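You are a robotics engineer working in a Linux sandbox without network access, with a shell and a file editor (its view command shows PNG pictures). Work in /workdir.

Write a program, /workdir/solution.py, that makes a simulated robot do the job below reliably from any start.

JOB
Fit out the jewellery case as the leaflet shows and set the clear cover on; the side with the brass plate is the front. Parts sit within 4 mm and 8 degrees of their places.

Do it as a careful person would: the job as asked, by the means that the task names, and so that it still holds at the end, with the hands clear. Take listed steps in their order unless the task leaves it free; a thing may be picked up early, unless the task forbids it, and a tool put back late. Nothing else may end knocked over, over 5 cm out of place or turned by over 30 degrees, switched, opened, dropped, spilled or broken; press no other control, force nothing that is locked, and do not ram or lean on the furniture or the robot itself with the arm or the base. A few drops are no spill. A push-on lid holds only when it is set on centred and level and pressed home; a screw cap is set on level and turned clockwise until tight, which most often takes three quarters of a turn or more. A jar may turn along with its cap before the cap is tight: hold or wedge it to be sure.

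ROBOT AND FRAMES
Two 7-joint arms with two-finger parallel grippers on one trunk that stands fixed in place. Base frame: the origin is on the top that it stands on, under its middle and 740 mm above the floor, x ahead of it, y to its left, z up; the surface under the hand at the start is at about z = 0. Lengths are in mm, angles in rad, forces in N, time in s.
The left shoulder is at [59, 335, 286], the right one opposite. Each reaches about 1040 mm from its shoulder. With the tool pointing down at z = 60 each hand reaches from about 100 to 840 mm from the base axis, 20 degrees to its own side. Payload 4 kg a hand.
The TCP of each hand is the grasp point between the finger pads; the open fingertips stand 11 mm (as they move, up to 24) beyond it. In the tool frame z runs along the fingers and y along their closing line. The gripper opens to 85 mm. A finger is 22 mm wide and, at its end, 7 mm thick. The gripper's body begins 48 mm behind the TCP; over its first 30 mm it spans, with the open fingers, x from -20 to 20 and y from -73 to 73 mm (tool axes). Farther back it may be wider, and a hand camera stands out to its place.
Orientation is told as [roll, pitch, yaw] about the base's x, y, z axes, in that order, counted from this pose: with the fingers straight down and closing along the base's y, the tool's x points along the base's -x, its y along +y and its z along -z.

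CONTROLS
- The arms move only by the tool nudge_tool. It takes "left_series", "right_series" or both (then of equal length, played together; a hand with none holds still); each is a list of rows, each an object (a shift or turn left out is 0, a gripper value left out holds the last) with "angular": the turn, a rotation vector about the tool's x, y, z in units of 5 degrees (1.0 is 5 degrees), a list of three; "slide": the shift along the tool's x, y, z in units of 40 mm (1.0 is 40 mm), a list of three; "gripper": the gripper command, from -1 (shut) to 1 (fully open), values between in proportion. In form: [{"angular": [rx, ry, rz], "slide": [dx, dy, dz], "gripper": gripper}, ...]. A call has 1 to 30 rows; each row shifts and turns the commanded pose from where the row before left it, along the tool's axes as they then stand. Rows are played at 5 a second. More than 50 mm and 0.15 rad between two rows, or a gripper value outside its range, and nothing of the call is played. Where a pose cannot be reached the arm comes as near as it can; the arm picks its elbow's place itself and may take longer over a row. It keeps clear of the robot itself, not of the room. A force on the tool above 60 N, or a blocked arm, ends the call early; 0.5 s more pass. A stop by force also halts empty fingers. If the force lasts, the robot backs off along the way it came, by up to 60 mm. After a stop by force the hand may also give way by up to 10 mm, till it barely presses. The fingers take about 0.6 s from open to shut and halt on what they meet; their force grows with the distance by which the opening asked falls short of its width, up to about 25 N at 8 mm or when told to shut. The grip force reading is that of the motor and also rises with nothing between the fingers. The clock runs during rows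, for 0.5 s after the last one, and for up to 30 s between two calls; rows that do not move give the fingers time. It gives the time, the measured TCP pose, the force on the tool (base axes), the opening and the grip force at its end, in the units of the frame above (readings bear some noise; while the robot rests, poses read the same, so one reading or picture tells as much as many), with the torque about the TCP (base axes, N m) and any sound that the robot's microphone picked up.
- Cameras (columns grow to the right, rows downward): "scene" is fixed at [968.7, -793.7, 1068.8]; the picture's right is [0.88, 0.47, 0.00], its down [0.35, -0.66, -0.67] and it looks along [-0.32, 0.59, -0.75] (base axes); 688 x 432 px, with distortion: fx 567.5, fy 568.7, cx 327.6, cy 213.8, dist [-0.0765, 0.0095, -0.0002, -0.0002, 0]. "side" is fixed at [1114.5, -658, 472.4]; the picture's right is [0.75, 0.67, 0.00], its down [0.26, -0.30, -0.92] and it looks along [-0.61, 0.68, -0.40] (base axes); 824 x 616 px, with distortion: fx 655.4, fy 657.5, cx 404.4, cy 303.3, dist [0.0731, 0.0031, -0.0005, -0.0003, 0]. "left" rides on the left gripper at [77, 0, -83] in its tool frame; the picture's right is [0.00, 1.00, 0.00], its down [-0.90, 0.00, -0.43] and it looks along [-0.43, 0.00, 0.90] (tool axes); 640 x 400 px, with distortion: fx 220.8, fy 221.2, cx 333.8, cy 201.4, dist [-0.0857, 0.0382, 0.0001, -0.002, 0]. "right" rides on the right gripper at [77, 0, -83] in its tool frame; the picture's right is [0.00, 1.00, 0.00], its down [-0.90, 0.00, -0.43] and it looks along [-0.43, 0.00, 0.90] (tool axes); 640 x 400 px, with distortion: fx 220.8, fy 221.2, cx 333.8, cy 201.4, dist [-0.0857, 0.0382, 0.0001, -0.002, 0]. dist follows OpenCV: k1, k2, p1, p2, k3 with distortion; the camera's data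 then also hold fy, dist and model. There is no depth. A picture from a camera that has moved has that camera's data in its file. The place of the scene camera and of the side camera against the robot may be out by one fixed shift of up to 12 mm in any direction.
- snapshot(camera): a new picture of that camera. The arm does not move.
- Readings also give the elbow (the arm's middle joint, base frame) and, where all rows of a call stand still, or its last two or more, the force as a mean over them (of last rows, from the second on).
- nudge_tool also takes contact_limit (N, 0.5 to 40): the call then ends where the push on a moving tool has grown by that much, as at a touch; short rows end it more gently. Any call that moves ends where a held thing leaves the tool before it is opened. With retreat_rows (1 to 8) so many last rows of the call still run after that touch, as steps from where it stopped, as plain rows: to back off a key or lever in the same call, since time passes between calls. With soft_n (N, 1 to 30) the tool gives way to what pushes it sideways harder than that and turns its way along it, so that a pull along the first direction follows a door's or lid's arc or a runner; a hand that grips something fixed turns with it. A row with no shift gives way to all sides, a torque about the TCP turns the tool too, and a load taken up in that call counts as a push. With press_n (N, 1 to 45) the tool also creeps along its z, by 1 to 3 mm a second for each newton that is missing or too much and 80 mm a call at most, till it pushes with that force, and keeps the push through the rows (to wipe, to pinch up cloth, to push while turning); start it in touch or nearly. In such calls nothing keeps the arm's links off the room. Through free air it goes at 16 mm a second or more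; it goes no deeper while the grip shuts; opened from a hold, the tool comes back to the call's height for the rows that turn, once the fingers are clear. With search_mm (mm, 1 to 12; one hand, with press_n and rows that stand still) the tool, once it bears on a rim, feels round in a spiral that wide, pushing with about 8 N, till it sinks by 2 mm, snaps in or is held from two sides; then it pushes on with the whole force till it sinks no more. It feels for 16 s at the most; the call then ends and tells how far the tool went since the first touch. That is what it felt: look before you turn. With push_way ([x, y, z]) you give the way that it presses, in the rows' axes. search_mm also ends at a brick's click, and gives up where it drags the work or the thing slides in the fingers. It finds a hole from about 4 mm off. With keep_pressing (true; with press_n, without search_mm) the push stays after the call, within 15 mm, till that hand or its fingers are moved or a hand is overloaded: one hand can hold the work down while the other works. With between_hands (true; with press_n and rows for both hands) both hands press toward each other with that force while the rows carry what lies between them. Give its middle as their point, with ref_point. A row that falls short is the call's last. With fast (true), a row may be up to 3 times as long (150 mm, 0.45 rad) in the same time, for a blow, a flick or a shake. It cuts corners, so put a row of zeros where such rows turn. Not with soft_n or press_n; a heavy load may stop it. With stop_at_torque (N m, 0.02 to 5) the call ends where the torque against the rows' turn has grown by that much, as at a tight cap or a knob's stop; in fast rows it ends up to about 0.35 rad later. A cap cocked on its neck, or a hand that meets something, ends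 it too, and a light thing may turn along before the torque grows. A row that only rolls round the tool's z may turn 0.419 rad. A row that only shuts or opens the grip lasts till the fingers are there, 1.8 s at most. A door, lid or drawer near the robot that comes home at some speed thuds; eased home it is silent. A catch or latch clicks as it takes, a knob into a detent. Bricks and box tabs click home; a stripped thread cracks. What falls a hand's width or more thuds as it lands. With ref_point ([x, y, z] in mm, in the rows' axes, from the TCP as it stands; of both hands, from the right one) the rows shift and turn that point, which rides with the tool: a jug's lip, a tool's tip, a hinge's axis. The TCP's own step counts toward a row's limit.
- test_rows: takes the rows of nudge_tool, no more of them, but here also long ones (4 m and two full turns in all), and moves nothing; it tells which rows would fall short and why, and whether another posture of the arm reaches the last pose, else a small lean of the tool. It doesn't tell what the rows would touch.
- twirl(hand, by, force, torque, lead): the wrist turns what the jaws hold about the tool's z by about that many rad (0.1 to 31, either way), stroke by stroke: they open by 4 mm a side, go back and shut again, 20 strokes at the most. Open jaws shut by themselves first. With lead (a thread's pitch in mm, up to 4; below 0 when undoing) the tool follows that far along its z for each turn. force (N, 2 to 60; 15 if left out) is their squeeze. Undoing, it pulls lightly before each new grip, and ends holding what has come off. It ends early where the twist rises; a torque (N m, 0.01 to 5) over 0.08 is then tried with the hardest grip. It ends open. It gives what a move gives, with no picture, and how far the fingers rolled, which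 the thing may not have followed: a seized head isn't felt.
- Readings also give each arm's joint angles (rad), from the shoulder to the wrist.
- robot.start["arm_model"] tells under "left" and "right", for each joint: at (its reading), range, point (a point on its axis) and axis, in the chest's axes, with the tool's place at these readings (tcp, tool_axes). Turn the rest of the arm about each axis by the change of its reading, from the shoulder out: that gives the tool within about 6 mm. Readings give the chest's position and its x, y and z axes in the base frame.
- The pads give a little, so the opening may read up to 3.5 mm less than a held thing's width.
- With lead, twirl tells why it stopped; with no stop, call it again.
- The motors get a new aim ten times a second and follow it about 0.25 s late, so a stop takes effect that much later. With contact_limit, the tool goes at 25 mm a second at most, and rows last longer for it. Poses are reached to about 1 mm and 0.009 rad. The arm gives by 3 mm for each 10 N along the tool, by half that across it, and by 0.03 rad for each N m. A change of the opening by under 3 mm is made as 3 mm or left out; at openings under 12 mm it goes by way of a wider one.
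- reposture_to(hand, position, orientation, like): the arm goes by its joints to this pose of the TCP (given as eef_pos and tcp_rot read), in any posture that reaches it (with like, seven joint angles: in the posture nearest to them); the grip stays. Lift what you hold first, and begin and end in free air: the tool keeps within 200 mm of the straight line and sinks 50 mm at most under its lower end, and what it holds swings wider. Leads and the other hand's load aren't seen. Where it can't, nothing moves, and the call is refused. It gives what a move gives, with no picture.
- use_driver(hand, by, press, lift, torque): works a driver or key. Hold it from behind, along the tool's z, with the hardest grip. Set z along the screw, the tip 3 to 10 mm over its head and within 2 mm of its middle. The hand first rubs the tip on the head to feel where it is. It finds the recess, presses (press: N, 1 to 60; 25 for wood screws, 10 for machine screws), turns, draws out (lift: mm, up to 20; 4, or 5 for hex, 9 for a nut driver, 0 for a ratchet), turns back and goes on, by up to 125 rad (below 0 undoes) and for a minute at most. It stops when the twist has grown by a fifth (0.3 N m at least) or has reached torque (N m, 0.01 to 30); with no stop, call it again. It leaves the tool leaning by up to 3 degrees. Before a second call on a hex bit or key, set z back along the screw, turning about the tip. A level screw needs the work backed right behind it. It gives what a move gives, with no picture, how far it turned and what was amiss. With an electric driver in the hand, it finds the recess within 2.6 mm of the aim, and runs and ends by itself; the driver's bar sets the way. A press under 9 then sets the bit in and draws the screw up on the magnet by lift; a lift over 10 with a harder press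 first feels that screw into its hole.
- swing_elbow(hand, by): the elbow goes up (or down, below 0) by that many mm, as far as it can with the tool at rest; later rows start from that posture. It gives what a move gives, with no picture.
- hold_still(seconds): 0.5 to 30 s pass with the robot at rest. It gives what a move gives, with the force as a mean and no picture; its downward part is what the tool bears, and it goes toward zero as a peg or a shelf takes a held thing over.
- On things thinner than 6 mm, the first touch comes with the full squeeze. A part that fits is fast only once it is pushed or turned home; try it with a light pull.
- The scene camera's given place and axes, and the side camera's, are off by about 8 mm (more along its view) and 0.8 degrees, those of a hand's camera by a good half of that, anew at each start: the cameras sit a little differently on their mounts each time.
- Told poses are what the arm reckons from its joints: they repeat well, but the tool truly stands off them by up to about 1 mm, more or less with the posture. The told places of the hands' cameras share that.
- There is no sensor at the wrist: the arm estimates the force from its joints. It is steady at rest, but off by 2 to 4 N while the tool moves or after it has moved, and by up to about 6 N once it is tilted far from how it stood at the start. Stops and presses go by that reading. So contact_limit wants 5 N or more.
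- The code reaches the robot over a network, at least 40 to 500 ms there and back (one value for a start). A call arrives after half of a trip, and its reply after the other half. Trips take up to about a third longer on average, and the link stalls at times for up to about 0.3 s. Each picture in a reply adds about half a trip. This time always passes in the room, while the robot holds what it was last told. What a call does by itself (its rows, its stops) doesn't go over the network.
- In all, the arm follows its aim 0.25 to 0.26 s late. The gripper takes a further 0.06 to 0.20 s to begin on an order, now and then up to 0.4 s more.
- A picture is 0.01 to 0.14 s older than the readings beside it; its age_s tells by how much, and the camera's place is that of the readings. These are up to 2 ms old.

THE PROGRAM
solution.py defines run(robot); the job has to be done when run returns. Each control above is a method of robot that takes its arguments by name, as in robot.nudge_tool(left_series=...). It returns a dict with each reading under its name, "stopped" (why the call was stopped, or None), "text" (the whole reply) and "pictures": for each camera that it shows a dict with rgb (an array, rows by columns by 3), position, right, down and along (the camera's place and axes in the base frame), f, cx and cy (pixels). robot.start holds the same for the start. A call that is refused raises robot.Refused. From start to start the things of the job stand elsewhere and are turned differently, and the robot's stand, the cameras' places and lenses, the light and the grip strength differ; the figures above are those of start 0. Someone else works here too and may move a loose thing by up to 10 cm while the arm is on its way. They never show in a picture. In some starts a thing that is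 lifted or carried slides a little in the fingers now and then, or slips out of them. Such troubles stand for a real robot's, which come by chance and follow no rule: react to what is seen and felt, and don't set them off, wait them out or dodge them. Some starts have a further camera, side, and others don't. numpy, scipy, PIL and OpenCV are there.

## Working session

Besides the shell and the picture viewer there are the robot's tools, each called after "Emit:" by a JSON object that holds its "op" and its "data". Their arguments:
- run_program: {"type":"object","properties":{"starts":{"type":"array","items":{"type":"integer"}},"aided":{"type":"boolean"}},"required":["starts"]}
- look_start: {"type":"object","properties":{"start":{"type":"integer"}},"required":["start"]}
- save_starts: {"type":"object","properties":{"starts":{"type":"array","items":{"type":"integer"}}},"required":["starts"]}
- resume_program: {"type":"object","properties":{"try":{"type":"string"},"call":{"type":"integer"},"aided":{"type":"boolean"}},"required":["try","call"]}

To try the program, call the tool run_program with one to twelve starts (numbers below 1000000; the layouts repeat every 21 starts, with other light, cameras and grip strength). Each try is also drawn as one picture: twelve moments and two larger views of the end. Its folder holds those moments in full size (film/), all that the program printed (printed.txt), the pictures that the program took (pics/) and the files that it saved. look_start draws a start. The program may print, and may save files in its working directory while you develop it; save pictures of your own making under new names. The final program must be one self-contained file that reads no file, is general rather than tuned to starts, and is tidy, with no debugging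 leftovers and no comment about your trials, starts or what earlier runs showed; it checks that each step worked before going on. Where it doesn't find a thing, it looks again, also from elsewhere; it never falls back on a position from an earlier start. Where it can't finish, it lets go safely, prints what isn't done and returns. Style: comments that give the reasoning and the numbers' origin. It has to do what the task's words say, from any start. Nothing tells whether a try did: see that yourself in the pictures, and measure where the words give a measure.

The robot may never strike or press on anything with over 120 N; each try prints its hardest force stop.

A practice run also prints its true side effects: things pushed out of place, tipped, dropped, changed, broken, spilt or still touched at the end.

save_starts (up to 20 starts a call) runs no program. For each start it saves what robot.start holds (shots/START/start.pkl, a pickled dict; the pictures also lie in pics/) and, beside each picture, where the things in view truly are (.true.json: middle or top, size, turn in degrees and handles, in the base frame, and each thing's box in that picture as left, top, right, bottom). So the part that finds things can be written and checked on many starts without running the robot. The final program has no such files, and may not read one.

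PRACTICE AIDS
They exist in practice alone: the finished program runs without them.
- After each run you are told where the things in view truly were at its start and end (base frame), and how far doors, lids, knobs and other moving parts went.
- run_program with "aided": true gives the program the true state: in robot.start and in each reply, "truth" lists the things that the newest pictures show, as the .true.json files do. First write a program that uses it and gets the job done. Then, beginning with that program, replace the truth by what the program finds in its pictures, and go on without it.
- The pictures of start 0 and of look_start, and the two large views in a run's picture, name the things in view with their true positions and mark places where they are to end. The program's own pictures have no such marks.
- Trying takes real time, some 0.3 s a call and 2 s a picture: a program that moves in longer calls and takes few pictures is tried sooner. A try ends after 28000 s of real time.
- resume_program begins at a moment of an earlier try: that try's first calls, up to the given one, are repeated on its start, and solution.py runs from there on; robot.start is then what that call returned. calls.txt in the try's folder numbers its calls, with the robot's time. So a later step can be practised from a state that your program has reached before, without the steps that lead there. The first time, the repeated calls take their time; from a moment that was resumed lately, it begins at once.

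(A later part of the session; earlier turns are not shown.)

```bash
cd /workdir; cat dev/p4_find.py dev/p5_arm.py
```

```text
# ---------------------------------------------------------------------------- finding things

CELL = 2.0    # the grain of maps from above
FOUND = 0.45  # real things fit with merits over 0.6, look-alikes under 0.4
SURE = 0.7    # a part fitted with the wrong side up stays under this

# What to look for from above: a material, the heights at which the thing is solid over its
# footprint (be it on the table or on a board), and the footprint's half length and width.
STANDING = {CASE: ("dark", (14, 35), (107, 72)), COVER: ("red", (78,), (8, 8)),
            LONG: ("tan", (8, 27), (103, 2.5)), SHORT: ("tan", (8, 27), (68, 2.5)),
            ROLL: ("teal", (10, 26), (22.5, 15.5)), PILLOW: ("pink", (10, 26), (22.5, 30.5)),
            CONE: ("white", (9,), (23, 30.5))}
FALLEN = {COVER: [("red", (z,), (8, 8)) for z in (95, 115)],
          **{shape: [("cream", (z,), (shape.high[0], half)) for z, half in ((8, 10), (30, 10), (28, 2.5), (40, 2.5), (56, 2.5))]
             for shape in DIVIDERS},
          **{shape: [(colour, (z,), (18, 18)) for z in (25, 55)]
             for shape, colour in ((ROLL, "teal"), (PILLOW, "light pink"), (CONE, "white"))}}


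def map_from_above(views, colour, levels, region):
    """For each cell of a region, how much all the levels over it look like a material."""
    x, y = np.meshgrid(np.arange(*region[:2], CELL), np.arange(*region[2:], CELL))
    total, count = np.zeros(x.shape, np.float32), np.zeros(x.shape, np.float32)
    for view in views:
        pixels = view.project(np.stack([np.stack([x, y, 0 * x + z], axis=-1) for z in levels]))
        weight = view.free(pixels).all(axis=0) / (1 + (np.hypot(x - view.pose[0, 3], y - view.pose[1, 3]) / 250) ** 4)
        total += weight * view.read(view.likeness(colour), pixels).min(axis=0)
        count += weight
    return x, y, total / np.maximum(count, 0.05)


def leaflet_edge(views):
    """The x of the leaflet's foot. Nothing else is white over its 420 mm, though the cover may glint as white."""
    x, y, white = map_from_above(views, "white", (2,), (200, 500, -500, 650))
    middle = y.flat[cv2.blur(white, (5, 210), borderType=cv2.BORDER_CONSTANT).argmax()]
    return float(np.max(x[cv2.blur(white * (abs(y - middle) < 210), (3, 100)) > 0.6], initial=230))


def find_baskets(views, back, boards):
    """The baskets at the bench's ends: outside each board, the first wall across the bare top."""
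    _, y, bare = map_from_above(views, "bare", (0,), (back, back + 120, -750, 850))
    walls = y[cv2.blur(bare.mean(axis=1), (1, 10)).ravel() < 0.2, 0]
    edges = {side: max(side * board.middle[1] for board in boards) + PLATE.high[1] for side in (-1, 1)}
    guesses = [shift(back, side * (min(beyond) + 116))
               for side in (-1, 1) for beyond in [side * walls[side * walls > edges[side] - 10]] if len(beyond)]
    return [Thing(BASKET, fit(BASKET, views, T, (0.0005, 0.0005, 0.002, 50, 50, 0.02), (14, 10, 6, 4, 2.5, 2))[0])
            for T in guesses]


def find_boards(views, region):
    """The two boards that the kit is laid out on; the rack is the one whose posts hide some of it."""
    x, y, board = map_from_above(views, "board", (BOARD,), region)
    match, poses = cv2.blur(board, tuple(int(size / CELL) for size in 2 * PLATE.high[:2]), borderType=cv2.BORDER_CONSTANT), []
    for _ in range(2):
        T = shift(x.flat[match.argmax()], y.flat[match.argmax()])
        poses.append(fit(PLATE, views, T, FLAT, (20, 14, 10, 6, 4, 2.5, 2))[0])
        match[abs(y - T[1, 3]) < 2 * PLATE.high[1]] = 0
    posts = np.array(POSTS)[:, :3] * (1, 1, 0)
    rack, other = min(((one @ turn(z=yaw), other) for one, other in (poses, poses[::-1]) for yaw in (0, math.pi)),
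                      key=lambda pair: View.read(board, (apply(pair[0], posts)[:, :2] - region[::2]) / CELL).sum())
    return [Thing(RACK, rack), Thing(PLATE, other)]


def footprints(views, region, most, colour, levels, half, others=()):
    """Up to most places (x, y, yaw, match) where the map from above matches a footprint that no other thing has."""
    x, y, likeness = map_from_above(views, colour, levels, region)
    cells, half = np.stack([x, y, 0 * x + levels[0]], axis=-1), np.array(half)
    steps = np.arange(-(norm(half) // CELL) - 12, norm(half) // CELL + 13) * CELL
    grid = np.stack([*np.meshgrid(steps, steps), np.zeros((len(steps),) * 2)], axis=-1)
    yaws, margin = np.arange(0, math.pi, 4 / norm(half)), 17 if colour == "dark" else 7  # the plinth is 10 wide
    match = []
    for yaw in yaws:
        local = apply(turn(z=-yaw), grid)[..., :2]
        outside = (abs(local) - half).max(axis=-1)
        inside, around = outside < 0, (outside > margin) & (outside < margin + 7)
        quarters = [around & (local * signs > 0).all(axis=-1) for signs in itertools.product((-1, 1), repeat=2)]
        match.append(cv2.filter2D(likeness, -1, inside / inside.sum())
                     - np.max([cv2.filter2D(likeness, -1, quarter / quarter.sum()) for quarter in quarters], axis=0))
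    best, which = np.max(match, axis=0) * (x > region[0] + 20), np.argmax(match, axis=0)  # clear of the leaflet
    for other in others:
        if other.shape not in (CASE, COVER):
            near = np.hypot(x - other.middle[0], y - other.middle[1]) < other.shape.radius + 4
            best[near] *= other.distance(cells[near] * (1, 1, 0) + other.middle * (0, 0, 1)) > 4
    places = []
    while len(places) < most and best.max() > 0.05:
        k = np.unravel_index(best.argmax(), best.shape)
        places.append((x[k], y[k], yaws[which[k]], best[k]))
        local = apply(inv(shift(x[k], y[k]) @ turn(z=yaws[which[k]])), cells)
        best[(abs(local[..., :2]) < half + 12).all(axis=-1)] = 0
    return places


def nearest_views(views, place, count):
    """The views that show a place, the closest first."""
    ring = np.add(place, [(0, 0, 0), (10, 10, 0), (10, -10, 0), (-10, 10, 0), (-10, -10, 0)])
    showing = [view for view in views if view.free(view.project(ring)).sum() >= 3]
    return sorted(showing, key=lambda view: norm(view.pose[:3, 3] - place))[:count]


def contrast(shape, views, T, others=()):
    """How much more a shape's contour has its material's colour inside than outside.

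    Of a divider the worst quarter counts, so that a short one can't pass for the long one.
    """
    values, quarters = [], []
    borders = np.array([-0.5, 0, 0.5] if shape in DIVIDERS else []) * shape.high[0]
    for view in views:
        index, normal, _, _ = find_edges(view, shape, T, 3.1, others)
        pixels, likeness = view.project(apply(T, shape.points[index])), view.likeness(shape.colour)
        inside = np.maximum(view.read(likeness, pixels - 1.3 * normal), view.read(likeness, pixels - 3 * normal))
        values.extend(inside - view.read(likeness, pixels + 2.5 * normal))
        quarters.extend(np.digitize(shape.points[index, 0], borders))
    values, quarters = np.array(values), np.array(quarters)
    return min((values[quarters == k].mean() for k in range(4) if (quarters == k).sum() > 4), default=1.0)


def topside(shape, views, T):
    """How much the faces that a part turns up have their colour; an empty cell is darker than a pillow."""
    colour = {ROLL: "teal", PILLOW: "light pink", CONE: "pale"}.get(shape, "cream")
    points, normals = shape.skin
    world = apply(T, points[unit(normals) @ T[2, :3] > 0.6])
    values = [view.read(view.likeness(colour), pixels)[view.free(pixels)]
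              for view in views for pixels in [view.project(world)]]
    return np.concatenate(values).sum() / max(sum(map(len, values)), 1)


def resting(shape, attitude, x, y, yaw, level):
    """The pose in which a shape, turned by attitude, lies on a level with its middle over x, y."""
    corners = apply(attitude, shape.corners)
    middle = (corners.min(axis=0) + corners.max(axis=0)) / 2
    return shift(x, y, level) @ turn(z=yaw) @ shift(-middle[0], -middle[1], -corners[:, 2].min()) @ attitude


def apart(shape, A, B):
    """The most that a corner of a shape differs between two poses."""
    return norm(apply(A, shape.corners) - apply(B, shape.corners), axis=1).max()


def laid_flat(shape, T, level):
    """The pose nearest to T in which a shape has one of its sides flat on a level."""
    k = np.argmax(abs(T[2, :3]))
    up = T[:3, k] * np.sign(T[2, k])
    T = pose(T[:3, 3], turn(*unit(np.cross(up, (0, 0, 1))) * math.acos(min(up[2], 1)))[:3, :3] @ T[:3, :3])
    return shift(z=level - apply(T, shape.corners)[:, 2].min()) @ T


def ground(views, place, others):
    """The levels that a thing over a place can lie on, by what is seen round it."""
    if any(other.shape is CASE and other.distance(np.array([*place[:2], 5])) < 0 for other in others):
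        return [FLOOR, FLOOR + 24, RIM]
    angles = np.arange(24) * 15 * DEG
    ring = np.stack([place[0] + 40 * np.cos(angles), place[1] + 40 * np.sin(angles), 0 * angles + BOARD], axis=1)
    board, table = (sum(view.read(view.likeness(colour), view.project(ring)).sum() for view in views)
                    for colour in ("board", "tan"))
    return [0] * int(board < 1.5 * table + 2) + [BOARD] * int(board > 0.15 * table)


def tumble(shape, views, T, turns, others=()):
    """Searches at random round T, by about turns (about its axes), for the pose that covers most of its colour."""
    random, (points, normals), maps = np.random.default_rng(0), shape.skin, []
    for view in views:
        evidence = 2 * view.likeness(shape.colour) - 1
        for other in others:
            if other.shape.colour == shape.colour and other.near_sight(view.pose[:3, 3], T[:3, 3], shape.radius):
                evidence = np.minimum(evidence, 1 - view.silhouette(other.shape.solids, other.T))
        maps.append(evidence * view.free(np.moveaxis(np.indices(evidence.shape)[::-1], 0, -1)))
    places, axes = apply(T, [shape.middle]), T[None, :3, :3]
    for scale in np.geomspace(1, 0.04, 12):
        parents = np.arange(400) % len(places)
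        places = places[parents] + random.normal(0, 10 * scale, (400, 3))
        axes = axes[parents] @ Rotation.from_rotvec(random.normal(0, scale, (400, 3)) * turns).as_matrix()
        world = (points - shape.middle) @ axes.transpose(0, 2, 1) + places[:, None]
        outward, score = normals @ axes.transpose(0, 2, 1), 0
        for view, evidence in zip(views, maps):
            sight = view.pose[:3, 3] - world
            area = np.maximum((outward * sight).sum(axis=-1), 0) / norm(sight, axis=-1) ** 3
            score += (area * view.read(evidence, view.project(world))).sum(axis=1) * norm((view.pose - T)[:3, 3]) ** 2
        best = np.argsort(-score)[:20]
        places, axes = places[best], axes[best]
    return pose(places[0], axes[0]) @ shift(*-shape.middle)


def askew(cover):
    """Whether the cover, at that pose, is too high to stand on a board or on the plinth."""
    return cover[2, 3] > FLOOR + 5


def refit(shape, views, T, others=(), reaches=(6, 4, 2.5, 2, 1.5)):
    """Fits a thing that is about at T; gives its pose and a merit up to 1."""
    if shape is COVER:
        T, knob = fit(KNOB, views, T, ROUND, reaches, others=others)
        merit = knob * ramp(contrast(KNOB, views, T, others), 0.08, 0.26)  # look-alikes stay under 0.16
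        if askew(T):  # it may lean, so the knob alone has to do
            return T, merit
        T, support = fit(COVER, views, T, (0.002, 0.002, 0.1, 5, 5, 1), (3, 2.5, 2, 1.5), others=others)
        return T, merit * min(1.0, 1.8 * support)
    T, support = fit(shape, views, T, FREE, reaches, others=others)
    # A free fit tilts by some degrees to please stray edges, so it has to beat a flat one clearly.
    results = [(T, support - 0.08)]
    for level in ground(views, apply(T, shape.middle), others):
        flat = laid_flat(shape, T, level)
        if abs(flat[2, 3] - T[2, 3]) < 10:
            results.append(fit(shape, views, flat, FLAT, (6, 4, 2.5, 2, 1.5), others=others))
    T, support = max(results, key=lambda result: result[1])
    # The least contrast of true fits; a tipped cone lies in its own shade.
    usual = {ROLL: 0.75, PILLOW: 0.6, CONE: 0.45 if T[2, 2] > 0 else 0.33}.get(shape, 0.3)
    return T, support * ramp(contrast(shape, views, T, others), 0, usual) * ramp(topside(shape, views, T), 0.25, 0.62)


def fit_cover(views, knob, others=()):
    """Fits the cover with its knob about at that place; takes the turn that its faint edges agree with best."""
    T, _ = fit(KNOB, views, shift(*knob - KNOB.middle), ROUND, (8, 5, 3, 2), others=others)
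    T = max((T @ turn(z=yaw) for yaw in np.arange(0, math.pi, 2 * DEG)),
            key=lambda T: sum(ramp(find_edges(view, COVER, T, 2.5)[3], 2, 8).sum() for view in views))
    return refit(COVER, views, T, others)


def fit_upright(shape, views, x, y, yaw, others=()):
    """Fits a thing that stands about x, y on a board; gives its pose and a merit up to 1."""
    best = np.eye(4), -1.0
    for k in (0,) if shape in DIVIDERS else (0, 2, 1, 3):
        T = resting(shape, np.eye(4), x, y, yaw + k * math.pi / 4, BOARD)
        result = refit(shape, views, fit(shape, views, T, UPRIGHT, (12, 8), others=others)[0], others)
        best = max(best, result, key=lambda result: result[1])
        if best[1] > SURE:
            break
    return best


def fit_fallen(shape, views, T, others=()):
    """Fits a thing that lies about at T, turned in whichever way; gives its pose and a merit up to 1."""
    if shape in DIVIDERS:
        turns, flips = (1.5, 0.15, 0.1), [turn(x=k * math.pi / 2) for k in range(4)]
    else:
        turns, flips = 1.2, [pose(axes=axes) for axes in Rotation.create_group("O").as_matrix().round()
                             if tuple(axes[:, 0]) > tuple(-axes[:, 0])]
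    # Colour gives the place and the rough lie; edges tell which of the like-shaped sides is which.
    middle, best = shift(*shape.middle), (tumble(shape, views, T, turns, others), -1.0)
    for _ in range(2):
        fits = [fit(shape, views, best[0] @ middle @ flip @ inv(middle), FREE, (9, 7, 4, 2.5, 2), others=others)
                for flip in flips]
        fits.sort(key=lambda result: -result[1] - contrast(shape, views, result[0], others))
        best = max(best, *(refit(shape, views, T, others) for T, _ in fits[:3]), key=lambda result: result[1])
    return best


def fit_about(shape, views, T, merit, others=()):
    """Looks for a better fit than the pose T with that merit, unless it is beyond doubt."""
    if merit > SURE or shape is COVER:
        return T, merit
    fallen, better = fit_fallen(shape, views, T, others)
    return (fallen, better) if better > merit + 0.05 else (T, merit)


def search(shape, views, region, most, others=()):
    """Up to most things of a shape in a region that are none of the others: first standing, then fallen ones."""
    found, results = [], []
    for standing, looks, least in ((True, [STANDING[shape]], 0.6), (False, FALLEN[shape], FOUND)):
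        known = [*others, *found]
        for look in looks if len(found) < most else ():
            for x, y, yaw, match in footprints(views, region, most - len(found) + (5 if standing else 2), *look, known):
                near = nearest_views(views, (x, y, look[1][-1]), 3)
                if near and shape is COVER:
                    results.append((*fit_cover(near, np.array([x, y, look[1][-1]]), known), match))
                elif near and standing:
                    results.append((*fit_upright(shape, near, x, y, yaw, known), match))
                elif near:
                    T = shift(x, y, look[1][-1] - 10 * (look[2][1] < 5)) @ turn(z=yaw) @ shift(*-shape.middle)
                    results.append((*fit_fallen(shape, near, T, known), match))
        for T, merit, match in sorted(results, key=lambda result: -result[1] - 0.5 * result[2]):
            note("    try", shape.name, standing, match, T, merit)  # dev
            skin = apply(T, (KNOB if shape is COVER else shape).skin[0])
            if (merit > least and len(found) < most and skin[:, 2].min() > -8 and skin[:, 0].min() > region[0] - 10
                    and all((other.distance(skin) < 2).mean() < (0.7 if other.shape is CASE else 0.3) for other in (*others, *found))):
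                if standing:
                    T, _ = fit_about(shape, nearest_views(views, apply(T, shape.middle), 3), T, merit + 0.1, [*others, *found])
                found.append(Thing(shape, T))
    return found


def sits(shape, views, seat, others):
    """Whether a part is seen at a pose, as it would be when fully down."""
    if shape is COVER:
        T, merit = refit(COVER, views, seat, others)
        note("  check", merit, inv(seat) @ T, true(Thing(shape, T)))  # dev
        return merit > FOUND and apart(COVER, T, seat) < 5
    T, support = max((fit(shape, views, seat, FLAT, (9, 6, 4, 2.5, 2, 1.5)[first:], others=others) for first in (3, 0)),
                     key=lambda result: result[1])
    colour = topside(shape, views, T)
    note("  check", support, colour, inv(seat) @ T, true(Thing(shape, T)))  # dev
    return support > 0.6 and colour > 0.45 and apart(shape, T, seat) < 3.5


# --------------------------------------------------------------------------------------- arms

class Trouble(Exception):
    """A step did not work; the job looks again and tries anew."""


class Arm:
    """One arm, with its camera and what it holds."""

    # From robot.start["arm_model"]: shoulder to elbow, elbow to wrist, wrist to TCP.
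    UPPER, FORE, WRIST = 420.8, 314.3, 309.5
    REACH = 722.0  # from the shoulder to the wrist; the arm is straight at 735

    def __init__(self, robot, side, readings):
        self.robot, self.side, self.readings, self.eye = robot, side, readings, Eye()
        model = robot.start["arm_model"][side]
        self.shoulder = np.add(model["point"][1], robot.start["chest position"])
        self.roll_sign = -np.sign(np.dot(model["axis"][6], model["tool_axes"][2]))
        self.home = pointing_down((400, math.copysign(540, self.shoulder[1]), 320), math.pi)
        self.easy = [*model["at"][:6], 0.0]  # the first posture, with the wrist's roll in its middle
        self.asked = self.load = None
        self.aim, self.landings = self.tool, 1  # the commanded pose, and how many readings bear it out

    def read(self, name):
        return np.array(self.readings[f"{self.side}_{name}"], float)

    @property
    def tool(self):
        return pose(self.read("eef_pos"), Rotation.from_euler("xyz", self.read("tcp_rot")).as_matrix() @ DOWN)

    @property
    def gap(self):
        return float(self.read("finger_gap"))

    @property
    def roll(self):
        return self.roll_sign * self.read("joint angles")[6]

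    def call(self, control, **arguments):
        try:
            reply = getattr(self.robot, control)(**arguments)
        except self.robot.Refused as refusal:
            raise Trouble(f"{control} was refused: {refusal}") from refusal
        self.readings.update(reply)
        return reply

    def look(self):
        return View(self.call("snapshot", camera=self.side)["pictures"][self.side], self.eye, self.tool, self.gap)

    def wrist(self, T):
        """From the shoulder to the wrist, for a tool pose or an array of them."""
        return T[..., :3, 3] - self.WRIST * T[..., :3, 2] - self.shoulder

    def elbow(self, T):
        """From the shoulder to the elbow at its highest."""
        wrist = self.wrist(T)
        stretch = norm(wrist, axis=-1, keepdims=True)
        slope = np.arcsin(wrist[..., 2:] / stretch) + np.arccos(np.clip(
            (self.UPPER ** 2 + stretch ** 2 - self.FORE ** 2) / (2 * self.UPPER * stretch), -1, 1))
        return self.UPPER * np.concatenate([np.cos(slope) * unit(wrist[..., :2]), np.sin(slope)], axis=-1)

    def posture(self, T):
        """The upper arm's slope; the way that the wrist bends (0 is down), how far it bends, and its roll."""
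        elbow, wrist = self.elbow(T), self.wrist(T)
        forearm, aside, fingers = unit(wrist - elbow), unit(np.cross((0, 0, 1), wrist)), T[..., :3, 2]
        x, y, z = np.einsum("...i,...ij->j...", forearm, T[..., :3, :3])
        way = np.arctan2((fingers * aside).sum(axis=-1), (fingers * np.cross(aside, forearm)).sum(axis=-1))
        return np.arcsin(elbow[..., 2] / self.UPPER), way, np.arccos(np.clip(z, -1, 1)), np.arctan2(y, x)

    def leeway(self, poses, roll):
        """The least angle by which a way, begun at that roll, keeps off the joints' ends and off a straight wrist.

        The wrist bends by 2.04 rad and rolls by 3.05; the elbow folds till the wrist is 230 mm from the shoulder.
        """
        _, way, bend, rolls = self.posture(np.array(poses))
        return min(bend.min() - 0.3, 2.0 - bend.max(), 2.3 - abs(way).max(), 3.0 - abs(np.unwrap(np.r_[roll, rolls])[1:]).max(),
                   (norm(self.wrist(np.array(poses)), axis=1).min() - 250) / self.FORE)

    def bones(self, T):
        """Points along the middle of the forearm and the wrist."""
        joints = [self.shoulder + self.elbow(T), self.shoulder + self.wrist(T), (T @ (0, 0, -130, 1))[..., :3]]
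        return np.concatenate([np.linspace(a, b, 6, axis=-2) for a, b in zip(joints, joints[1:])], axis=-2)

    def within_reach(self, T, spare=0.0):
        """The pose, drawn toward the shoulder as far as needed."""
        wrist = self.wrist(T)
        excess = norm(wrist[:2]) - math.sqrt((self.REACH + spare) ** 2 - wrist[2] ** 2)
        return shift(*-max(excess, 0) * unit(wrist[:2])) @ T

    def at_height(self, T, z):
        return T if abs(z - T[2, 3]) < 1 else self.within_reach(shift(z=z - T[2, 3]) @ T)

    def play(self, rows, **options):
        """Plays rows; gives why they were stopped, or None."""
        for k in range(0, len(rows), 30):
            if self.call("nudge_tool", **{f"{self.side}_series": rows[k:k + 30]}, **options)["stopped"]:
                note("STOP", self.readings["stopped"].split(";")[0], self.tool, self.gap, self.read("ft_force"), self.read("elbow"))  # dev
                return self.readings["stopped"]
        return None

    def path(self, start, goal, step, turns):
        """Poses step mm apart on the straight way to goal, with so many extra turns about the vertical."""
        change, way = goal @ inv(start), goal[:3, 3] - start[:3, 3]
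        yaw = math.atan2(change[1, 0] - change[0, 1], change[0, 0] + change[1, 1]) + turns * 2 * math.pi
        rest = rotvec(inv(start) @ turn(z=-yaw) @ goal)
        count = math.ceil(max(norm(way) / step, (abs(yaw) + norm(rest)) / min(0.135, step / 100), 1e-9))
        poses = [self.within_reach(pose(start[:3, 3] + t * way, (turn(z=t * yaw) @ start @ turn(*t * rest))[:3, :3]), 5)
                 for t in np.linspace(0, 1, count + 1)[1:]]
        longest = norm(np.diff([start, *poses], axis=0)[:, :3, 3], axis=1).max()
        return poses if longest < 47 or step < 3 else self.path(start, goal, step / 2, turns)  # a row takes 50 mm and 0.15 rad

    def route(self, start, goal, step, roll):
        """The shortest way to goal with leeway: turning either way round, and if need be with the fingers down meanwhile."""
        one, other = (self.within_reach(pointing_down(T[:3, 3], heading(T[:3, 1]) - math.pi / 2)) for T in (start, goal))
        ways = [self.path(start, goal, step, turns) for turns in (0, -1, 1)]
        ways += [self.path(start, one, step, 0) + self.path(one, other, step, turns) + self.path(other, goal, step, 0)
                 for turns in (0, -1, 1)]
        return max(ways, key=lambda way: min(self.leeway(way, roll), 0.15) - len(way) * step / 1e5)

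    def follow(self, poses, **options):
        """Plays the way through poses. Rows count from the commanded pose, which the arm misses by a
        random half millimetre each time; so that pose is kept track of, as a running mean."""
        if not self.near(self.aim, 1.8):
            self.aim, self.landings = self.tool, 1
        rows = [inv(before) @ after for before, after in zip([self.aim, *poses], poses)]
        stopped = self.play([{"slide": (row[:3, 3] / 40).tolist(), "angular": (rotvec(row) / (5 * DEG)).tolist()}
                             for row in rows], **options)
        self.landings = 1 if stopped or not self.near(poses[-1], 1.8) else min(self.landings + 1, 5)
        miss = inv(poses[-1]) @ self.tool
        self.aim = poses[-1] @ shift(*miss[:3, 3] / self.landings) @ turn(*rotvec(miss) / self.landings)
        return stopped

    def feel(self, *goals, step, **options):
        """A short move from goal to goal that may end at a touch."""
        self.follow([T for start, goal in zip([self.tool, *goals], goals) for T in self.path(start, goal, step, 0)], **options)

    def near(self, T, within=5.0):
        miss = inv(T) @ self.tool
        return norm(miss[:3, 3]) < within and norm(rotvec(miss)) < 0.006 * within

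    def stage(self, poses, **options):
        """A part of a way, short enough for the elbow not to drift far; tells whether the arm kept to it."""
        stopped = self.follow(poses, **options)
        if stopped:
            raise Trouble(f"the {self.side} arm was {stopped.split(';')[0]}")
        if self.load and not self.load.grip.holds(self.gap):
            raise Trouble(f"the {self.load.shape.name} slipped out of the fingers")
        if self.sag() > 100:  # an elbow that has sunk to the side could sweep the leaflet
            note("elbow", self.sag(), self.tool, self.read("joint angles"))  # dev
            self.call("swing_elbow", hand=self.side, by=float(self.sag()))
        if not self.near(poses[-1], 2.4): note("not there", inv(poses[-1]) @ self.tool, self.tool, self.read("ft_force"), self.read("joint angles"))  # dev
        if not self.near(poses[-1], 2.4) and norm(self.read("ft_force")) > 9:  # the reading strays by up to 6 N
            raise Trouble(f"the {self.side} hand bears on something")
        return self.near(poses[-1], 2.4)

    def go(self, *goals, step=40.0, **options):
        """A move through free air: a stop, or not getting to the last goal, is a trouble."""
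        for goal in goals:
            for attempt in range(0 if self.near(goal, 0.3 if goal is goals[-1] else 3) else 4):
                poses = self.route(self.tool, goal, step, self.roll)
                if self.leeway(poses, self.roll) < 0: note("tight", self.leeway(poses, self.roll), self.tool, goal)  # dev
                if all(self.stage(poses[k:k + 10], **options) for k in range(0, len(poses), 10)):
                    break
        if not self.near(goals[-1]):
            raise Trouble(f"the {self.side} arm fell short of its goal")

    def sag(self):
        """How far the elbow is under the highest place that it could swing to."""
        along, out = unit(self.wrist(self.tool)), self.read("elbow") - self.shoulder
        out -= along * (out @ along)
        return norm(out) * norm(along[:2]) - out[2]

    def unwind(self):
        """An arm with a flipped wrist or a sunk elbow can't follow straight ways; it goes home by its joints."""
        if self.read("joint angles")[5] * self.easy[5] < 0 or self.sag() > 100:
            note("unwind", self.side, self.tool, self.read("joint angles"), self.sag())  # dev
            self.feel(self.at_height(self.tool, 320), step=20)
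            self.call("reposture_to", hand=self.side, position=self.home[:3, 3].tolist(), orientation=[0, 0, math.pi], like=self.easy)

    def set_gap(self, gap):
        """Asks for an opening (0 for a full squeeze) and waits till the fingers rest."""
        if gap != self.asked:
            self.play([{"gripper": min(1.0, gap / 42.5 - 1)}, {}, {}])
            self.asked = gap
        return self.gap
```

```bash
cd /workdir; cat dev/p6_grips.py; sed -n 1,330p dev/p7_job.py
```

```text
# -------------------------------------------------------------------------------------- grips

class Grip:
    """A way to hold a shape: the tool's pose in the shape's frame, and the width between the pads."""

    def __init__(self, closing, approach, tips, width, cost=0.0, seats=False, give=4.0, short=0.0):
        self.T = pose(tips - tip_reach(width) * approach, np.stack([np.cross(closing, approach), closing, approach], 1))
        self.width, self.cost = width, cost
        self.seats = seats  # whether the part can be put in the case like this
        self.give = give    # how much less than the width the opening may read
        self.short = short  # how far over its seat the part is when the fingertips meet the rim

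    def holds(self, gap):
        return max(1.5, self.width - self.give) < gap < self.width + 4


@functools.lru_cache(None)
def grips(shape):
    x, y, z = axes = np.eye(3)
    if shape in (LONG, SHORT):
        # From above, between two crossings, with one end about under the camera; the posts that hold a
        # short one in the rack leave only its top half free there.
        ahead, tips = (25.5, -8) if shape is LONG else (-20, -1)
        by_top = [Grip(s * y, -z, (-s * ahead, 0, tips), 4, seats=True) for s in (-1, 1)]
        return by_top + [Grip(s * y, -end * x, end * (shape.high[0] - 18) * x, 4) for s in (-1, 1) for end in (-1, 1)]
    if shape in (CONE, COVER):
        # By the shaft or the knob, with the tips past its axis; a tipped cone by the edges of its foot.
        middle, width = (22 * z, 19) if shape is CONE else (62 * z, 22)
        frames = [(turn(z=k * math.pi / 4) @ turn(x=tilt * DEG), k, abs(tilt)) for k in range(8) for tilt in range(-140, 141, 10)]
        return [Grip(T[:3, 0], -T[:3, 2], middle - 4 * abs(T[2, 1]) * T[:3, 2], width, k % 2, tilt <= 20) if tilt <= 60 else
                Grip(T[:3, 0], -T[:3, 2], 3 * z, 2 * abs(T[:3, 0]) @ shape.high)
                for T, k, tilt in frames if tilt <= 60 or shape is CONE and k % 2 == 0]
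    found = []
    for k, sign, angle, depth in itertools.product(range(3), (-1, 1), np.arange(36) * 10 * DEG, (4, 11.5, 22)):
        approach = turn(*angle * axes[k])[:3, :3] @ axes[k - 1]
        surface = -shape.solids[0].span(np.zeros(3), -approach[None])[1] * approach
        tips = surface + depth * approach
        # A cell has no room for the fingers, so a part that is held deep slides down its last 11 mm alone.
        short = max(0, RIM - FLOOR - shape.high[2] - tips[2] + 11 * abs(approach[1]))
        seats = k == 0 and depth > 4 and approach[2] < -0.93 and short < 13
        # A roll may then bounce off its wall; a pillow fills its cell, and turns easily in a shallow grip.
        cost = k + {4: 20, 11.5: 4 * (shape is PILLOW), 22: 4 * (shape is ROLL)}[depth]
        found.append(Grip(sign * axes[k], approach, tips, 2 * shape.high[k], cost, seats, 14 if shape is PILLOW else 4, short))
    return found


def scoops(thing):
    """Grips across a fallen divider, all along it but off its middle, so that the other hand has room.

    The fingertips reach the middle of its lower edge, or only its upper half if it stands steeply.
    Leaning by 12 degrees, the hand has one finger on a board and the other on the table.
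    """
    shape, x, found = thing.shape, np.array([1.0, 0, 0]), []
    places = np.linspace(13, shape.high[0] - 5, round(shape.high[0] / 10))
    for tilt in (0, -12, 12):
        down = apply(turn(x=tilt * DEG), unit(-thing.T[2, :3] * (0, 1, 1)))
        across, edge = np.cross(x, down), shape.high[2] * abs(down[2])
        width = 2 * abs(across) @ shape.high  # the squeeze may turn it to any narrower one
        for cost, depth in enumerate([edge + 1.5, edge, edge / 2, 0][:4 if edge > 7 else 2]):
            found += [Grip(sign * across, down, place * x + depth * down, width, 2 * cost + abs(place) / 25, give=width)
                      for place in (*places, *-places) for sign in (-1, 1)]
    return found


def uprighted(T):
    """A divider's pose, rolled about its length till its faces are plumb."""
    return T @ turn(x=-math.atan2(T[2, 1], T[2, 2]))


def flat_on_pads(held):
    """The pose in the tool's frame that a squeeze turns a divider to, when it comes to bear on its faces."""
    axis = np.cross(held[:3, 1] * np.sign(held[1, 1]), (0, 1, 0))
    return pose(held[:3, 3] * (1, 0, 1), (turn(*unit(axis) * math.asin(norm(axis))) @ held)[:3, :3])


@functools.lru_cache(None)
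def hand_shape(gap, whole=False):
    """The gripper in the tool's frame; the whole hand takes in its knuckles, its camera, the box opposite and the wrist."""
    rest = [box((-20, 20), (-73, 73), (-104, -80)), box((38, 98), (-25, 25), (-125, -68)),
            box((-60, -38), (-20, 20), (-132, -82)), box((-45, 45), (-45, 45), (-350, -170))]
    return Shape("hand", "dark", gripper(gap) + rest * whole, spacing=50)


@functools.lru_cache(None)
def hand_points(gap):
    return np.vstack([solid.wire for solid in hand_shape(gap, True).solids])


def way_in(T):
    """The way that the open fingers come down round a part: as plumb as their planes allow."""
    return unit(np.array([0, 0, -1]) + T[2, 1] * T[:3, 1])


def hands_apart(A, gap, B, other_gap):
    """The room between two hands at those tool poses and openings."""
    return hand_shape(other_gap, True).distance(apply(inv(B) @ A, hand_points(gap)[::2])).min()


def arms_apart(one, A, other, B):
    """Whether two arms at tool poses (arrays of them) keep clear: their links are up to 100 mm thick."""
    return norm(one.bones(A)[..., None, :] - other.bones(B)[..., None, :, :], axis=-1).min(axis=(-2, -1)) > 150


@functools.lru_cache(None)
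def slants():
    """Tool poses at the origin, slanted so that a second hand has room beside them."""
    return np.array([pointing_down((0, 0, 0), yaw * DEG) @ turn(*tilt * DEG * axis) for yaw in range(0, 360, 15)
                     for axis in np.eye(3)[:2] for tilt in (-60, -45, -30, 30, 45, 60)])


def strain(arm, T):
    """How awkward tool poses (an array of them) are for an arm; infinite where they are out of reach."""
    wrist, tilt = arm.wrist(T), np.arccos(np.clip(-T[..., 2, 2], -1, 1))
    stretch = np.maximum(norm(wrist, axis=-1), norm(wrist + (0, 0, 50), axis=-1))  # with room to lift
    slope, way, bend, roll = arm.posture(T)
    # A flatter upper arm grazes the leaflet; the other bounds leave leeway for the way there.
    possible = ((stretch < arm.REACH) & (norm(wrist, axis=-1) > 300) & (slope > 0.26) & (abs(way) < 1.75)
                & (bend > 0.5) & (bend < 1.9) & (abs(roll) < 2.2) & (tilt < 66 * DEG))
    return np.where(possible, tilt / (8 * DEG) + (roll / (90 * DEG)) ** 2 + 3 * ramp(slope, 0.6, 0.26), np.inf)


# ------------------------------------------------------------------------------------ the job

HALF_TURN = turn(z=math.pi)  # every part looks the same after it

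# A planned move of a part, either to a rest (a pose in the base frame) or to its seat (in the case's).
Move = collections.namedtuple("Move", "arm grip opening rest seat")

# A held part: its pose in the tool's frame, and where it can be put back.
Load = collections.namedtuple("Load", "shape grip held origin")


# Where to aim, off the measured place, try after try: the steps are about as long as a seat has play.
BIASES = (0, 0), (0, 1), (1, 0), (-1, 0), (0, -1), (1, 1), (-1, 1), (1, -1), (-1, -1)


def way_into_seat(shape, seat, near, bias, short):
    """The poses by which a part goes into its seat, in the case's frame.

    near is a divider's end (+-1) that is under the camera. The way ends 7 mm below where the part
    is expected to stop, which is short mm over its seat.
    """
    rim = RIM - FLOOR
    if shape in DIVIDERS:
        # Only 0.6 mm is free at each end. So one end dips in first, well short of its wall, and slides up
        # against it; then the other has all the room. The long one's ends, far from the hand, may miss
        # their grooves by more than the 1 mm of play, so each is swayed as it comes to bear.
        corner = shift(near * shape.high[0], 0, -12)
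        sway = (0, 1.7, 1.7, -1.7, -1.7, 1, 0) if shape is LONG else [0]
        steps = ((-1.6, 3, 12, [0]), (-1.6, -2, 7, sway), (-1.6, -5, 4, [0]), (1, -5, 4, sway), (1, -5, -2, sway),
                 (1, -6, -6, [0]), (0.3, -9, -9, [0]), (0, -rim - 7, -rim - 7, [0]))
        return [seat @ shift(near * x + 1.2 * bias[0], y, rim + low) @ corner
                @ turn(y=near * (high - low) / (2 * shape.high[0])) @ inv(corner) for x, low, high, ys in steps for y in ys]
    steps = (0, rim + 8), (0, short - 7)
    if shape is ROLL and seat[1, 3] < -33.5:
        # The first roll of a cell comes down clear of the wall and is pushed to it, to make room.
        steps, bias = ((3, rim + 8), (3, short + 4), (-2, short + 4), (-1.8, short - 7)), (bias[0], 0)
    aside = np.multiply(bias, 2.5 if shape is COVER else 1.2)
    return [shift(aside[0], aside[1] + y, z) @ seat for y, z in steps]


class Job:
    def __init__(self, robot):
        readings = dict(robot.start)
        self.left, self.right = self.arms = [Arm(robot, side, readings) for side in ("left", "right")]
        self.case = None
        self.back = 230.0   # the x of the leaflet's foot
        self.baskets, self.boards = [], []
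        self.loose = []     # the parts that are still to go in
        self.seated = []    # (shape, pose in the case's frame) of those that are in
        self.phantoms = []  # look-alikes that a close look has ruled out
        self.failed = []    # tool poses at which a grip came to nothing
        self.setbacks = 0   # troubles since the last part went in

    def things(self, *but):
        """All that is known to be on the bench."""
        inside = [Thing(shape, self.case.T @ T) for shape, T in self.seated]
        return [thing for thing in (self.case, *inside, *self.loose, *self.baskets) if thing and thing not in but]

    def partner(self, arm):
        return self.right if arm is self.left else self.left

    # ---- getting about

    def clear(self, T, gap, things, margin=2.5, floor=1.5):
        """Whether the hand can come down to the pose T at that opening, margin off things and floor over the bench."""
        points = apply(T, hand_points(round(gap)))
        x, _, z = points.T
        if (z < np.clip(1.9 * (self.back + 12 - x), floor, 280)).any():  # the leaflet rises at 62 degrees to 265 mm
            return False
        low = np.maximum(points[z < 20], (-np.inf, -np.inf, BOARD / 2))  # there is no way under a board
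        if any(board.distance(low).min(initial=math.inf) < floor for board in self.boards):
            return False
        points = np.vstack([points[z < 100 - up] - up * way_in(T) for up in (0, 10, 25, 45)])
        for thing in things:
            near = points[norm(points - thing.middle, axis=1) < thing.shape.radius + margin]
            if len(near) and thing.distance(near).min() < margin:
                return False
        return True

    def park(self, arm):
        """Takes an arm up and out to its own side."""
        if norm(arm.tool[:3, 3] - arm.home[:3, 3]) > 10:
            arm.go(arm.at_height(arm.tool, 320), arm.home)

    def travel(self, arm, goal):
        """Goes up, over and down to goal, once the other arm is out of the way."""
        self.park(self.partner(arm))
        points, radius = hand_points(round(arm.gap)), 60
        points = points[points[:, 2] > -130]
        if arm.load:
            corners = apply(arm.load.held, arm.load.shape.corners)
            points, radius = np.vstack([points, corners]), max(radius, norm(corners[:, :2], axis=1).max() + 15)
        hang = max(-(points @ T[2, :3]).min() for T in (arm.tool, *arm.route(arm.tool, goal, 40, arm.roll)))
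        start, end = arm.tool[:3, 3] * (1, 1, 0), goal[:3, 3] * (1, 1, 0)
        way, top = unit(end - start), RIM
        for thing in self.things():
            outline = apply(thing.T, thing.shape.points)
            aside = outline * (1, 1, 0) - start
            aside -= np.outer(np.clip(aside @ way, 0, norm(end - start)), way)
            top = outline[norm(aside, axis=1) < radius, 2].max(initial=top)
        height = max(top + 18 + hang, arm.tool[2, 3], goal[2, 3])
        up = arm.at_height(arm.tool, height)
        out = shift(x=max(0, self.back + radius - up[0, 3]) if arm.load else 0) @ up  # to turn clear of the leaflet
        arm.go(up, out, arm.at_height(goal, height), goal)

    def can_join(self, arm, T, other):
        """Whether an arm can go between its parking place and the pose T while its partner stands at the pose other."""
        over = arm.at_height(T, 320)
        way = np.array(arm.route(arm.home, over, 40, 0) + arm.path(over, T, 40, 0))
        return (arm.leeway(way, 0) > 0 and arms_apart(arm, way, self.partner(arm), other).all()
                and self.clear(T, 85, self.things(), 15, 60) and all(hands_apart(there, 85, other, 24) > 25 for there in way[::-1]))

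    def join(self, arm, T):
        """Brings a parked arm, with open fingers, up to its partner."""
        arm.set_gap(85)
        arm.go(arm.at_height(T, 320), T)

    # ---- finding the case and the parts

    def survey(self):
        """Pictures of the whole bench, from higher than the leaflet; each further time from elsewhere."""
        views, aside = [], (0, 60, -60)[self.setbacks % 3]
        for arm, inner, outer in ((self.right, -40, -310), (self.left, 180, 450)):
            for x, y in ((430, inner), (590, inner), (590, outer), (430, outer)):
                self.travel(arm, arm.within_reach(pointing_down((x, y + aside, 310), math.pi)))
                arm.set_gap(85)
                views.append(arm.look())
        return views

    def circle_case(self, arm):
        """Pictures of the case from above, turned three ways, and from outside its long sides."""
        T = self.case.T
        out = heading(T[:3, 3] - arm.shoulder)
        places = [(twist * DEG, T[:2, 3], z, 0) for twist, z in ((70, 130), (180, 170), (290, 130))]
        for normal in (T[:2, 1], -T[:2, 1]):
            if normal[0] > -0.5:  # the side toward the robot is too close to the leaflet
                twist = np.clip((heading(normal) - out + math.pi) % (2 * math.pi), 70 * DEG, 290 * DEG)
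                places.append((twist, T[:2, 3] + (190 - 15 * self.setbacks) * normal, 130, CAMERA[0]))
        views = []
        for twist, place, z, back in sorted(places, key=lambda entry: entry[0]):
            self.travel(arm, arm.within_reach(pointing_down((*place, z), out + twist) @ shift(x=-back)))
            views.append(arm.look())
        return views

    def brass(self, views, side):
        """How much yellower and lighter the plinth's side is over the plate's 60 mm than beside it.

        It comes to under 0.15 at the back and over 0.45 at the front; None if no view shows it.
        """
        x, z = np.meshgrid(np.arange(-60, 61, 3), (3.5, 5, 6.5))
        face = apply(self.case.T, np.stack([x, 0 * x + 82.5 * side, z], axis=-1))
        results = []
        for view in views:
            way, pixels = apply(inv(self.case.T), view.pose[:3, 3]) - (0, 82 * side, 5), view.project(face)
            if 8 * view.focal[0] * side * way[1] / (way @ way) > 2 and view.free(pixels).mean() > 0.9:
                logs = np.log(view.read(view.rgb, pixels) + 6)
                gold = 2 * logs[..., 1] - logs[..., 2]
                results.append(np.median(gold[abs(x) < 26]) - np.median(gold[abs(x) > 34]))
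        return np.median(results) if results else None

    def get_bearings(self):
        """Finds the case and its front, how the cameras sit on their mounts, and all the parts."""
        for arm in self.arms:
            arm.eye = Eye()
        views = self.survey()
        self.back = leaflet_edge(views)
        places = footprints(views, self.bench, 1, *STANDING[CASE])
        if not places:
            raise Trouble("the case is not to be seen")
        self.case = Thing(CASE, shift(*places[0][:2]) @ turn(z=places[0][2]))
        close = []
        for arm in (self.right, self.left):
            close += self.circle_case(arm)
            own = [view for view in views + close if view.eye is arm.eye]
            self.case.T, support = fit(CASE, own, self.case.T, (0.003, 0.003, 0.5, 50, 50, 0.7),
                                       (20, 14, 10, 6, 4, 2.5, 2, 1.5, 1.5), eye=arm.eye)
            note("calibrated", arm.side, support, arm.eye.fix, self.case.T, true(self.case))  # dev
            if support < 0.68:  # it comes to 0.8 or more if the case has stood still
                raise Trouble("the pictures of the case disagree")
            arm.eye.doubt = 1.5
        gold = [0.3 if value is None else value for value in (self.brass(close, side) for side in (-1, 1))]
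        note("gold", gold, "back", self.back)  # dev
        if abs(gold[0] - gold[1]) < 0.1:
            raise Trouble("the brass plate is not to be seen")
        if gold[1] > gold[0]:
            self.case.T = self.case.T @ HALF_TURN
        self.take_stock(views)

    @property
    def bench(self):
        """The x and y bounds of where to search; the bench ends 385 mm ahead of the leaflet."""
        return self.back, self.back + 395, -560, 700

    def take_stock(self, views):
        """Searches the bench for all parts that aren't in the case yet."""
        counts = collections.Counter(shape for shape, _ in STEPS[len(self.seated):])
        self.boards, self.loose = find_boards(views, self.bench), []
        self.baskets = find_baskets(views, self.back, self.boards)
        note("boards", [b.T for b in self.boards], "baskets", [b.T for b in self.baskets])  # dev
        for shape in sorted(counts, key=lambda shape: shape is not COVER):  # its glints could pass for dividers
            self.loose += search(shape, views, self.bench, counts[shape], self.things() + self.phantoms)
        for thing in self.loose: note("found", thing.shape.name, thing.T, true(thing))  # dev

    def fit_case(self, views, T, reaches, others=()):
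        """Fits the case, with what is in it, from the pose T on; gives its pose and least support."""
        shape = case_with(min(len(self.seated), 4))
        others = [*others, *(Thing(other, T @ seat) for other, seat in self.seated[4:])]
        T, _ = fit(shape, views, laid_flat(CASE, T, 0), UPRIGHT, reaches, others=others)
        return T, least_support(shape, views, T, others)

    def track_case(self, views, others=()):
        """Measures the case anew, as it slides when pushed; False if it isn't about where it was."""
        # A narrow search can miss it, a wide one can stray to a board's edge.
        T, support = max((self.fit_case(views, self.case.T, (20, 14, 10, 6, 4, 2.5, 2, 1.5)[first:], others)
                          for first in (5, 3, 0)), key=lambda result: result[1])
        note("  case", support, inv(self.case.T) @ T, true(Thing(CASE, T)))  # dev
        if support <= 0.55: show(views, [(CASE, T)])  # dev
        if support > 0.55:  # it comes to over 0.65 in its place and under 0.5 beside it
            self.case.T = T
        return support > 0.55

    def find_case(self, views, others=()):
        """Finds the case anew, as someone may have moved it; its front is where it turned least."""
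        guesses = [self.case.T]
        for x, y, yaw, _ in footprints(views, self.bench, 2, *STANDING[CASE]):
            guesses += [shift(x, y) @ turn(z=yaw + k * math.pi / 2) for k in range(4)
                        if math.cos(yaw + k * math.pi / 2 - heading(self.case.T[:, 0])) > 0]
        fits = [self.fit_case(nearest_views(views, T[:3, 3], 2), T, (14, 10, 6, 4, 2.5, 2, 1.5), others) for T in guesses]
        T, support = max(fits, key=lambda result: result[1])
        note("  find case", [s for _, s in fits], inv(self.case.T) @ T, true(Thing(CASE, T)))  # dev
        if support < 0.4:
            raise Trouble("the case is not to be seen")
        self.case.T = T

    def close_views(self, arm, thing, T):
        """Pictures of a thing from either side and from over it, the hand turned as in the pose T."""
        top = apply(thing.T, thing.shape.corners)[:, 2].max()
        over = pointing_down((*T[:2, 3], top + 55), heading(T[:3, 1]) - math.pi / 2)
        goals = sorted((over @ shift(-45, y) for y in (-115, 115)), key=lambda T: norm((T - arm.tool)[:3, 3]))
        views = []
        for goal in (over, *goals) if norm(arm.tool[:2, 3] - T[:2, 3]) < 20 else (*goals, over):
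            while not self.clear(arm.within_reach(goal), 85, self.things(), 12):
                goal = shift(4, 0, 10) @ goal
            self.travel(arm, arm.within_reach(goal))
            arm.set_gap(85)
            views.append(arm.look())
        return views

    def facing(self, thing):
        """The nearer arm, and a pose over a thing with the fingers across its x and the camera outward."""
        arm = min(self.arms, key=lambda arm: norm(arm.shoulder - thing.middle))
        along = thing.T[:3, 0] * np.sign(thing.T[:2, 0] @ (arm.shoulder - thing.middle)[:2])
        return arm, pointing_down(thing.middle, heading(along))

    def inspect(self, thing, arm, T):
        """Measures a loose part from close by, the hand turned as in the pose T."""
        shape, views, others = thing.shape, self.close_views(arm, thing, T), self.things(thing)
        T, merit = refit(shape, views, thing.T, others, (12, 8, 6, 4, 2.5, 2, 1.5))
        note("inspect", shape.name, T, merit, "was", thing.T, true(Thing(shape, T)))  # dev
        if shape is COVER:  # some degrees off, half of its faint edges still fit
            T, merit = max((T, merit), fit_cover(views, apply(T, KNOB.middle), others), key=lambda result: result[1])
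            note("  turned", T, merit, true(Thing(shape, T)))  # dev
        elif merit < SURE:
            upright = fit_upright(shape, views, *thing.middle[:2], heading(T[:, 0]), others)
            T, merit = fit_about(shape, views, *max((T, merit), upright, key=lambda result: result[1]), others)
            note("  again", T, merit, true(Thing(shape, T)))  # dev
        show(views, [(shape, T)], others)  # dev
        if merit < FOUND:
            self.phantoms = [thing, *self.phantoms][:2]
            raise Trouble(f"the {shape.name} is not where it was")
        thing.T = T

    # ---- planning

    def free_spots(self, thing):
        """Places where a board is seen to be bare, with room for a part, the roomiest first."""
        arm = min(self.arms, key=lambda arm: norm(arm.shoulder - thing.middle))
        over = pointing_down((*(thing.T[:2, 3] + self.case.T[:2, 3]) / 2, 230), math.pi)
        views = []
        for y in (-70, 70):
            self.travel(arm, arm.within_reach(shift(y=y) @ over))
            views.append(arm.look())
        x, y, board = map_from_above(views, "board", (BOARD,), self.bench)
        cells = np.stack([x, y, 0 * x + BOARD + 14], axis=-1)
        for other in self.things(thing):  # the board shows through the cover
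            board[other.distance(cells.reshape(-1, 3)).reshape(x.shape) < 5] = 0
        room = CELL * cv2.distanceTransform((board > 0.7).astype(np.uint8), cv2.DIST_L2, 5)
        spots = []
        while len(spots) < 12 and room.max() > min(norm(thing.shape.high[:2]) + 4, 70):
            spots.append(cells.reshape(-1, 3)[room.argmax(), :2])
            room[np.hypot(x - spots[-1][0], y - spots[-1][1]) < 35] = 0
        note("spots", spots)  # dev
        return spots

    def plan(self, thing, seat, spots=()):
        """The cost of the easiest way from where a part lies to its seat, and the first move of it.

        The way may lead over rests on the spots, to change hands or to stand the part up. It is
        the shortest path through poses and grips; only the grips on that path are tested for room.
        """
        shape, things, seats = thing.shape, self.things(thing), (seat, seat @ HALF_TURN)
        start, slack = thing.T, 0
        if shape in DIVIDERS:  # the squeeze rights one that leans a little
            if abs(start[2, 1]) > 0.6 or start[2, 2] < 0:
                return math.inf, None
            start, slack = uprighted(start), 24 * abs(start[2, 1])
        attitudes = [np.eye(4)]
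        if shape in (ROLL, PILLOW):
            attitudes += [turn(*sign * math.pi / 2 * axis) for sign in (-1, 1) for axis in np.eye(3)[:2]]
        elif shape is CONE and lean(start) > 60 * DEG:  # let go 40 degrees short of upright, it falls on its foot
            attitudes += [pose(axes=start[:3, :3]), *(turn(*sign * 40 * DEG * axis) for sign in (-1, 1) for axis in np.eye(3)[:2])]
        rests = [resting(shape, attitude, *spot, yaw, BOARD)
                 for spot in spots for attitude in attitudes for yaw in np.arange(12) * 30 * DEG]
        poses = np.array([start, *rests, *(self.case.T @ T for T in seats)])
        holds = list(itertools.product(self.arms, grips(shape)))
        tools = poses[:, None] @ np.array([grip.T for grip in grips(shape)])
        cost = np.hstack([np.where(abs(tools[..., 2, 1]) < 0.35, strain(arm, tools), np.inf) for arm in self.arms])
        cost += [grip.cost / 2 for _, grip in holds]
        cost[1:-2] += np.repeat(0.2 * np.arange(len(spots)), 12 * len(attitudes))[:, None]
        cost[-2:, [not grip.seats for _, grip in holds]] = np.inf
        for T in self.failed:
            cost[0] += 15 * np.tile([apart(hand_shape(40), T, tool) < 60 for tool in tools[0]], 2)

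        @functools.lru_cache(None)
        def opening(at, hold):
            grip, around = holds[hold][1], [Thing(shape, poses[at]), *things]
            return next((grip.width + slack + spare for spare, margin in ([(18, 6)] if at else [(18, 2.5), (9, 2.5), (6, 1)])
                         if self.clear(poses[at] @ grip.T, grip.width + slack + spare, around, margin)), None)
```

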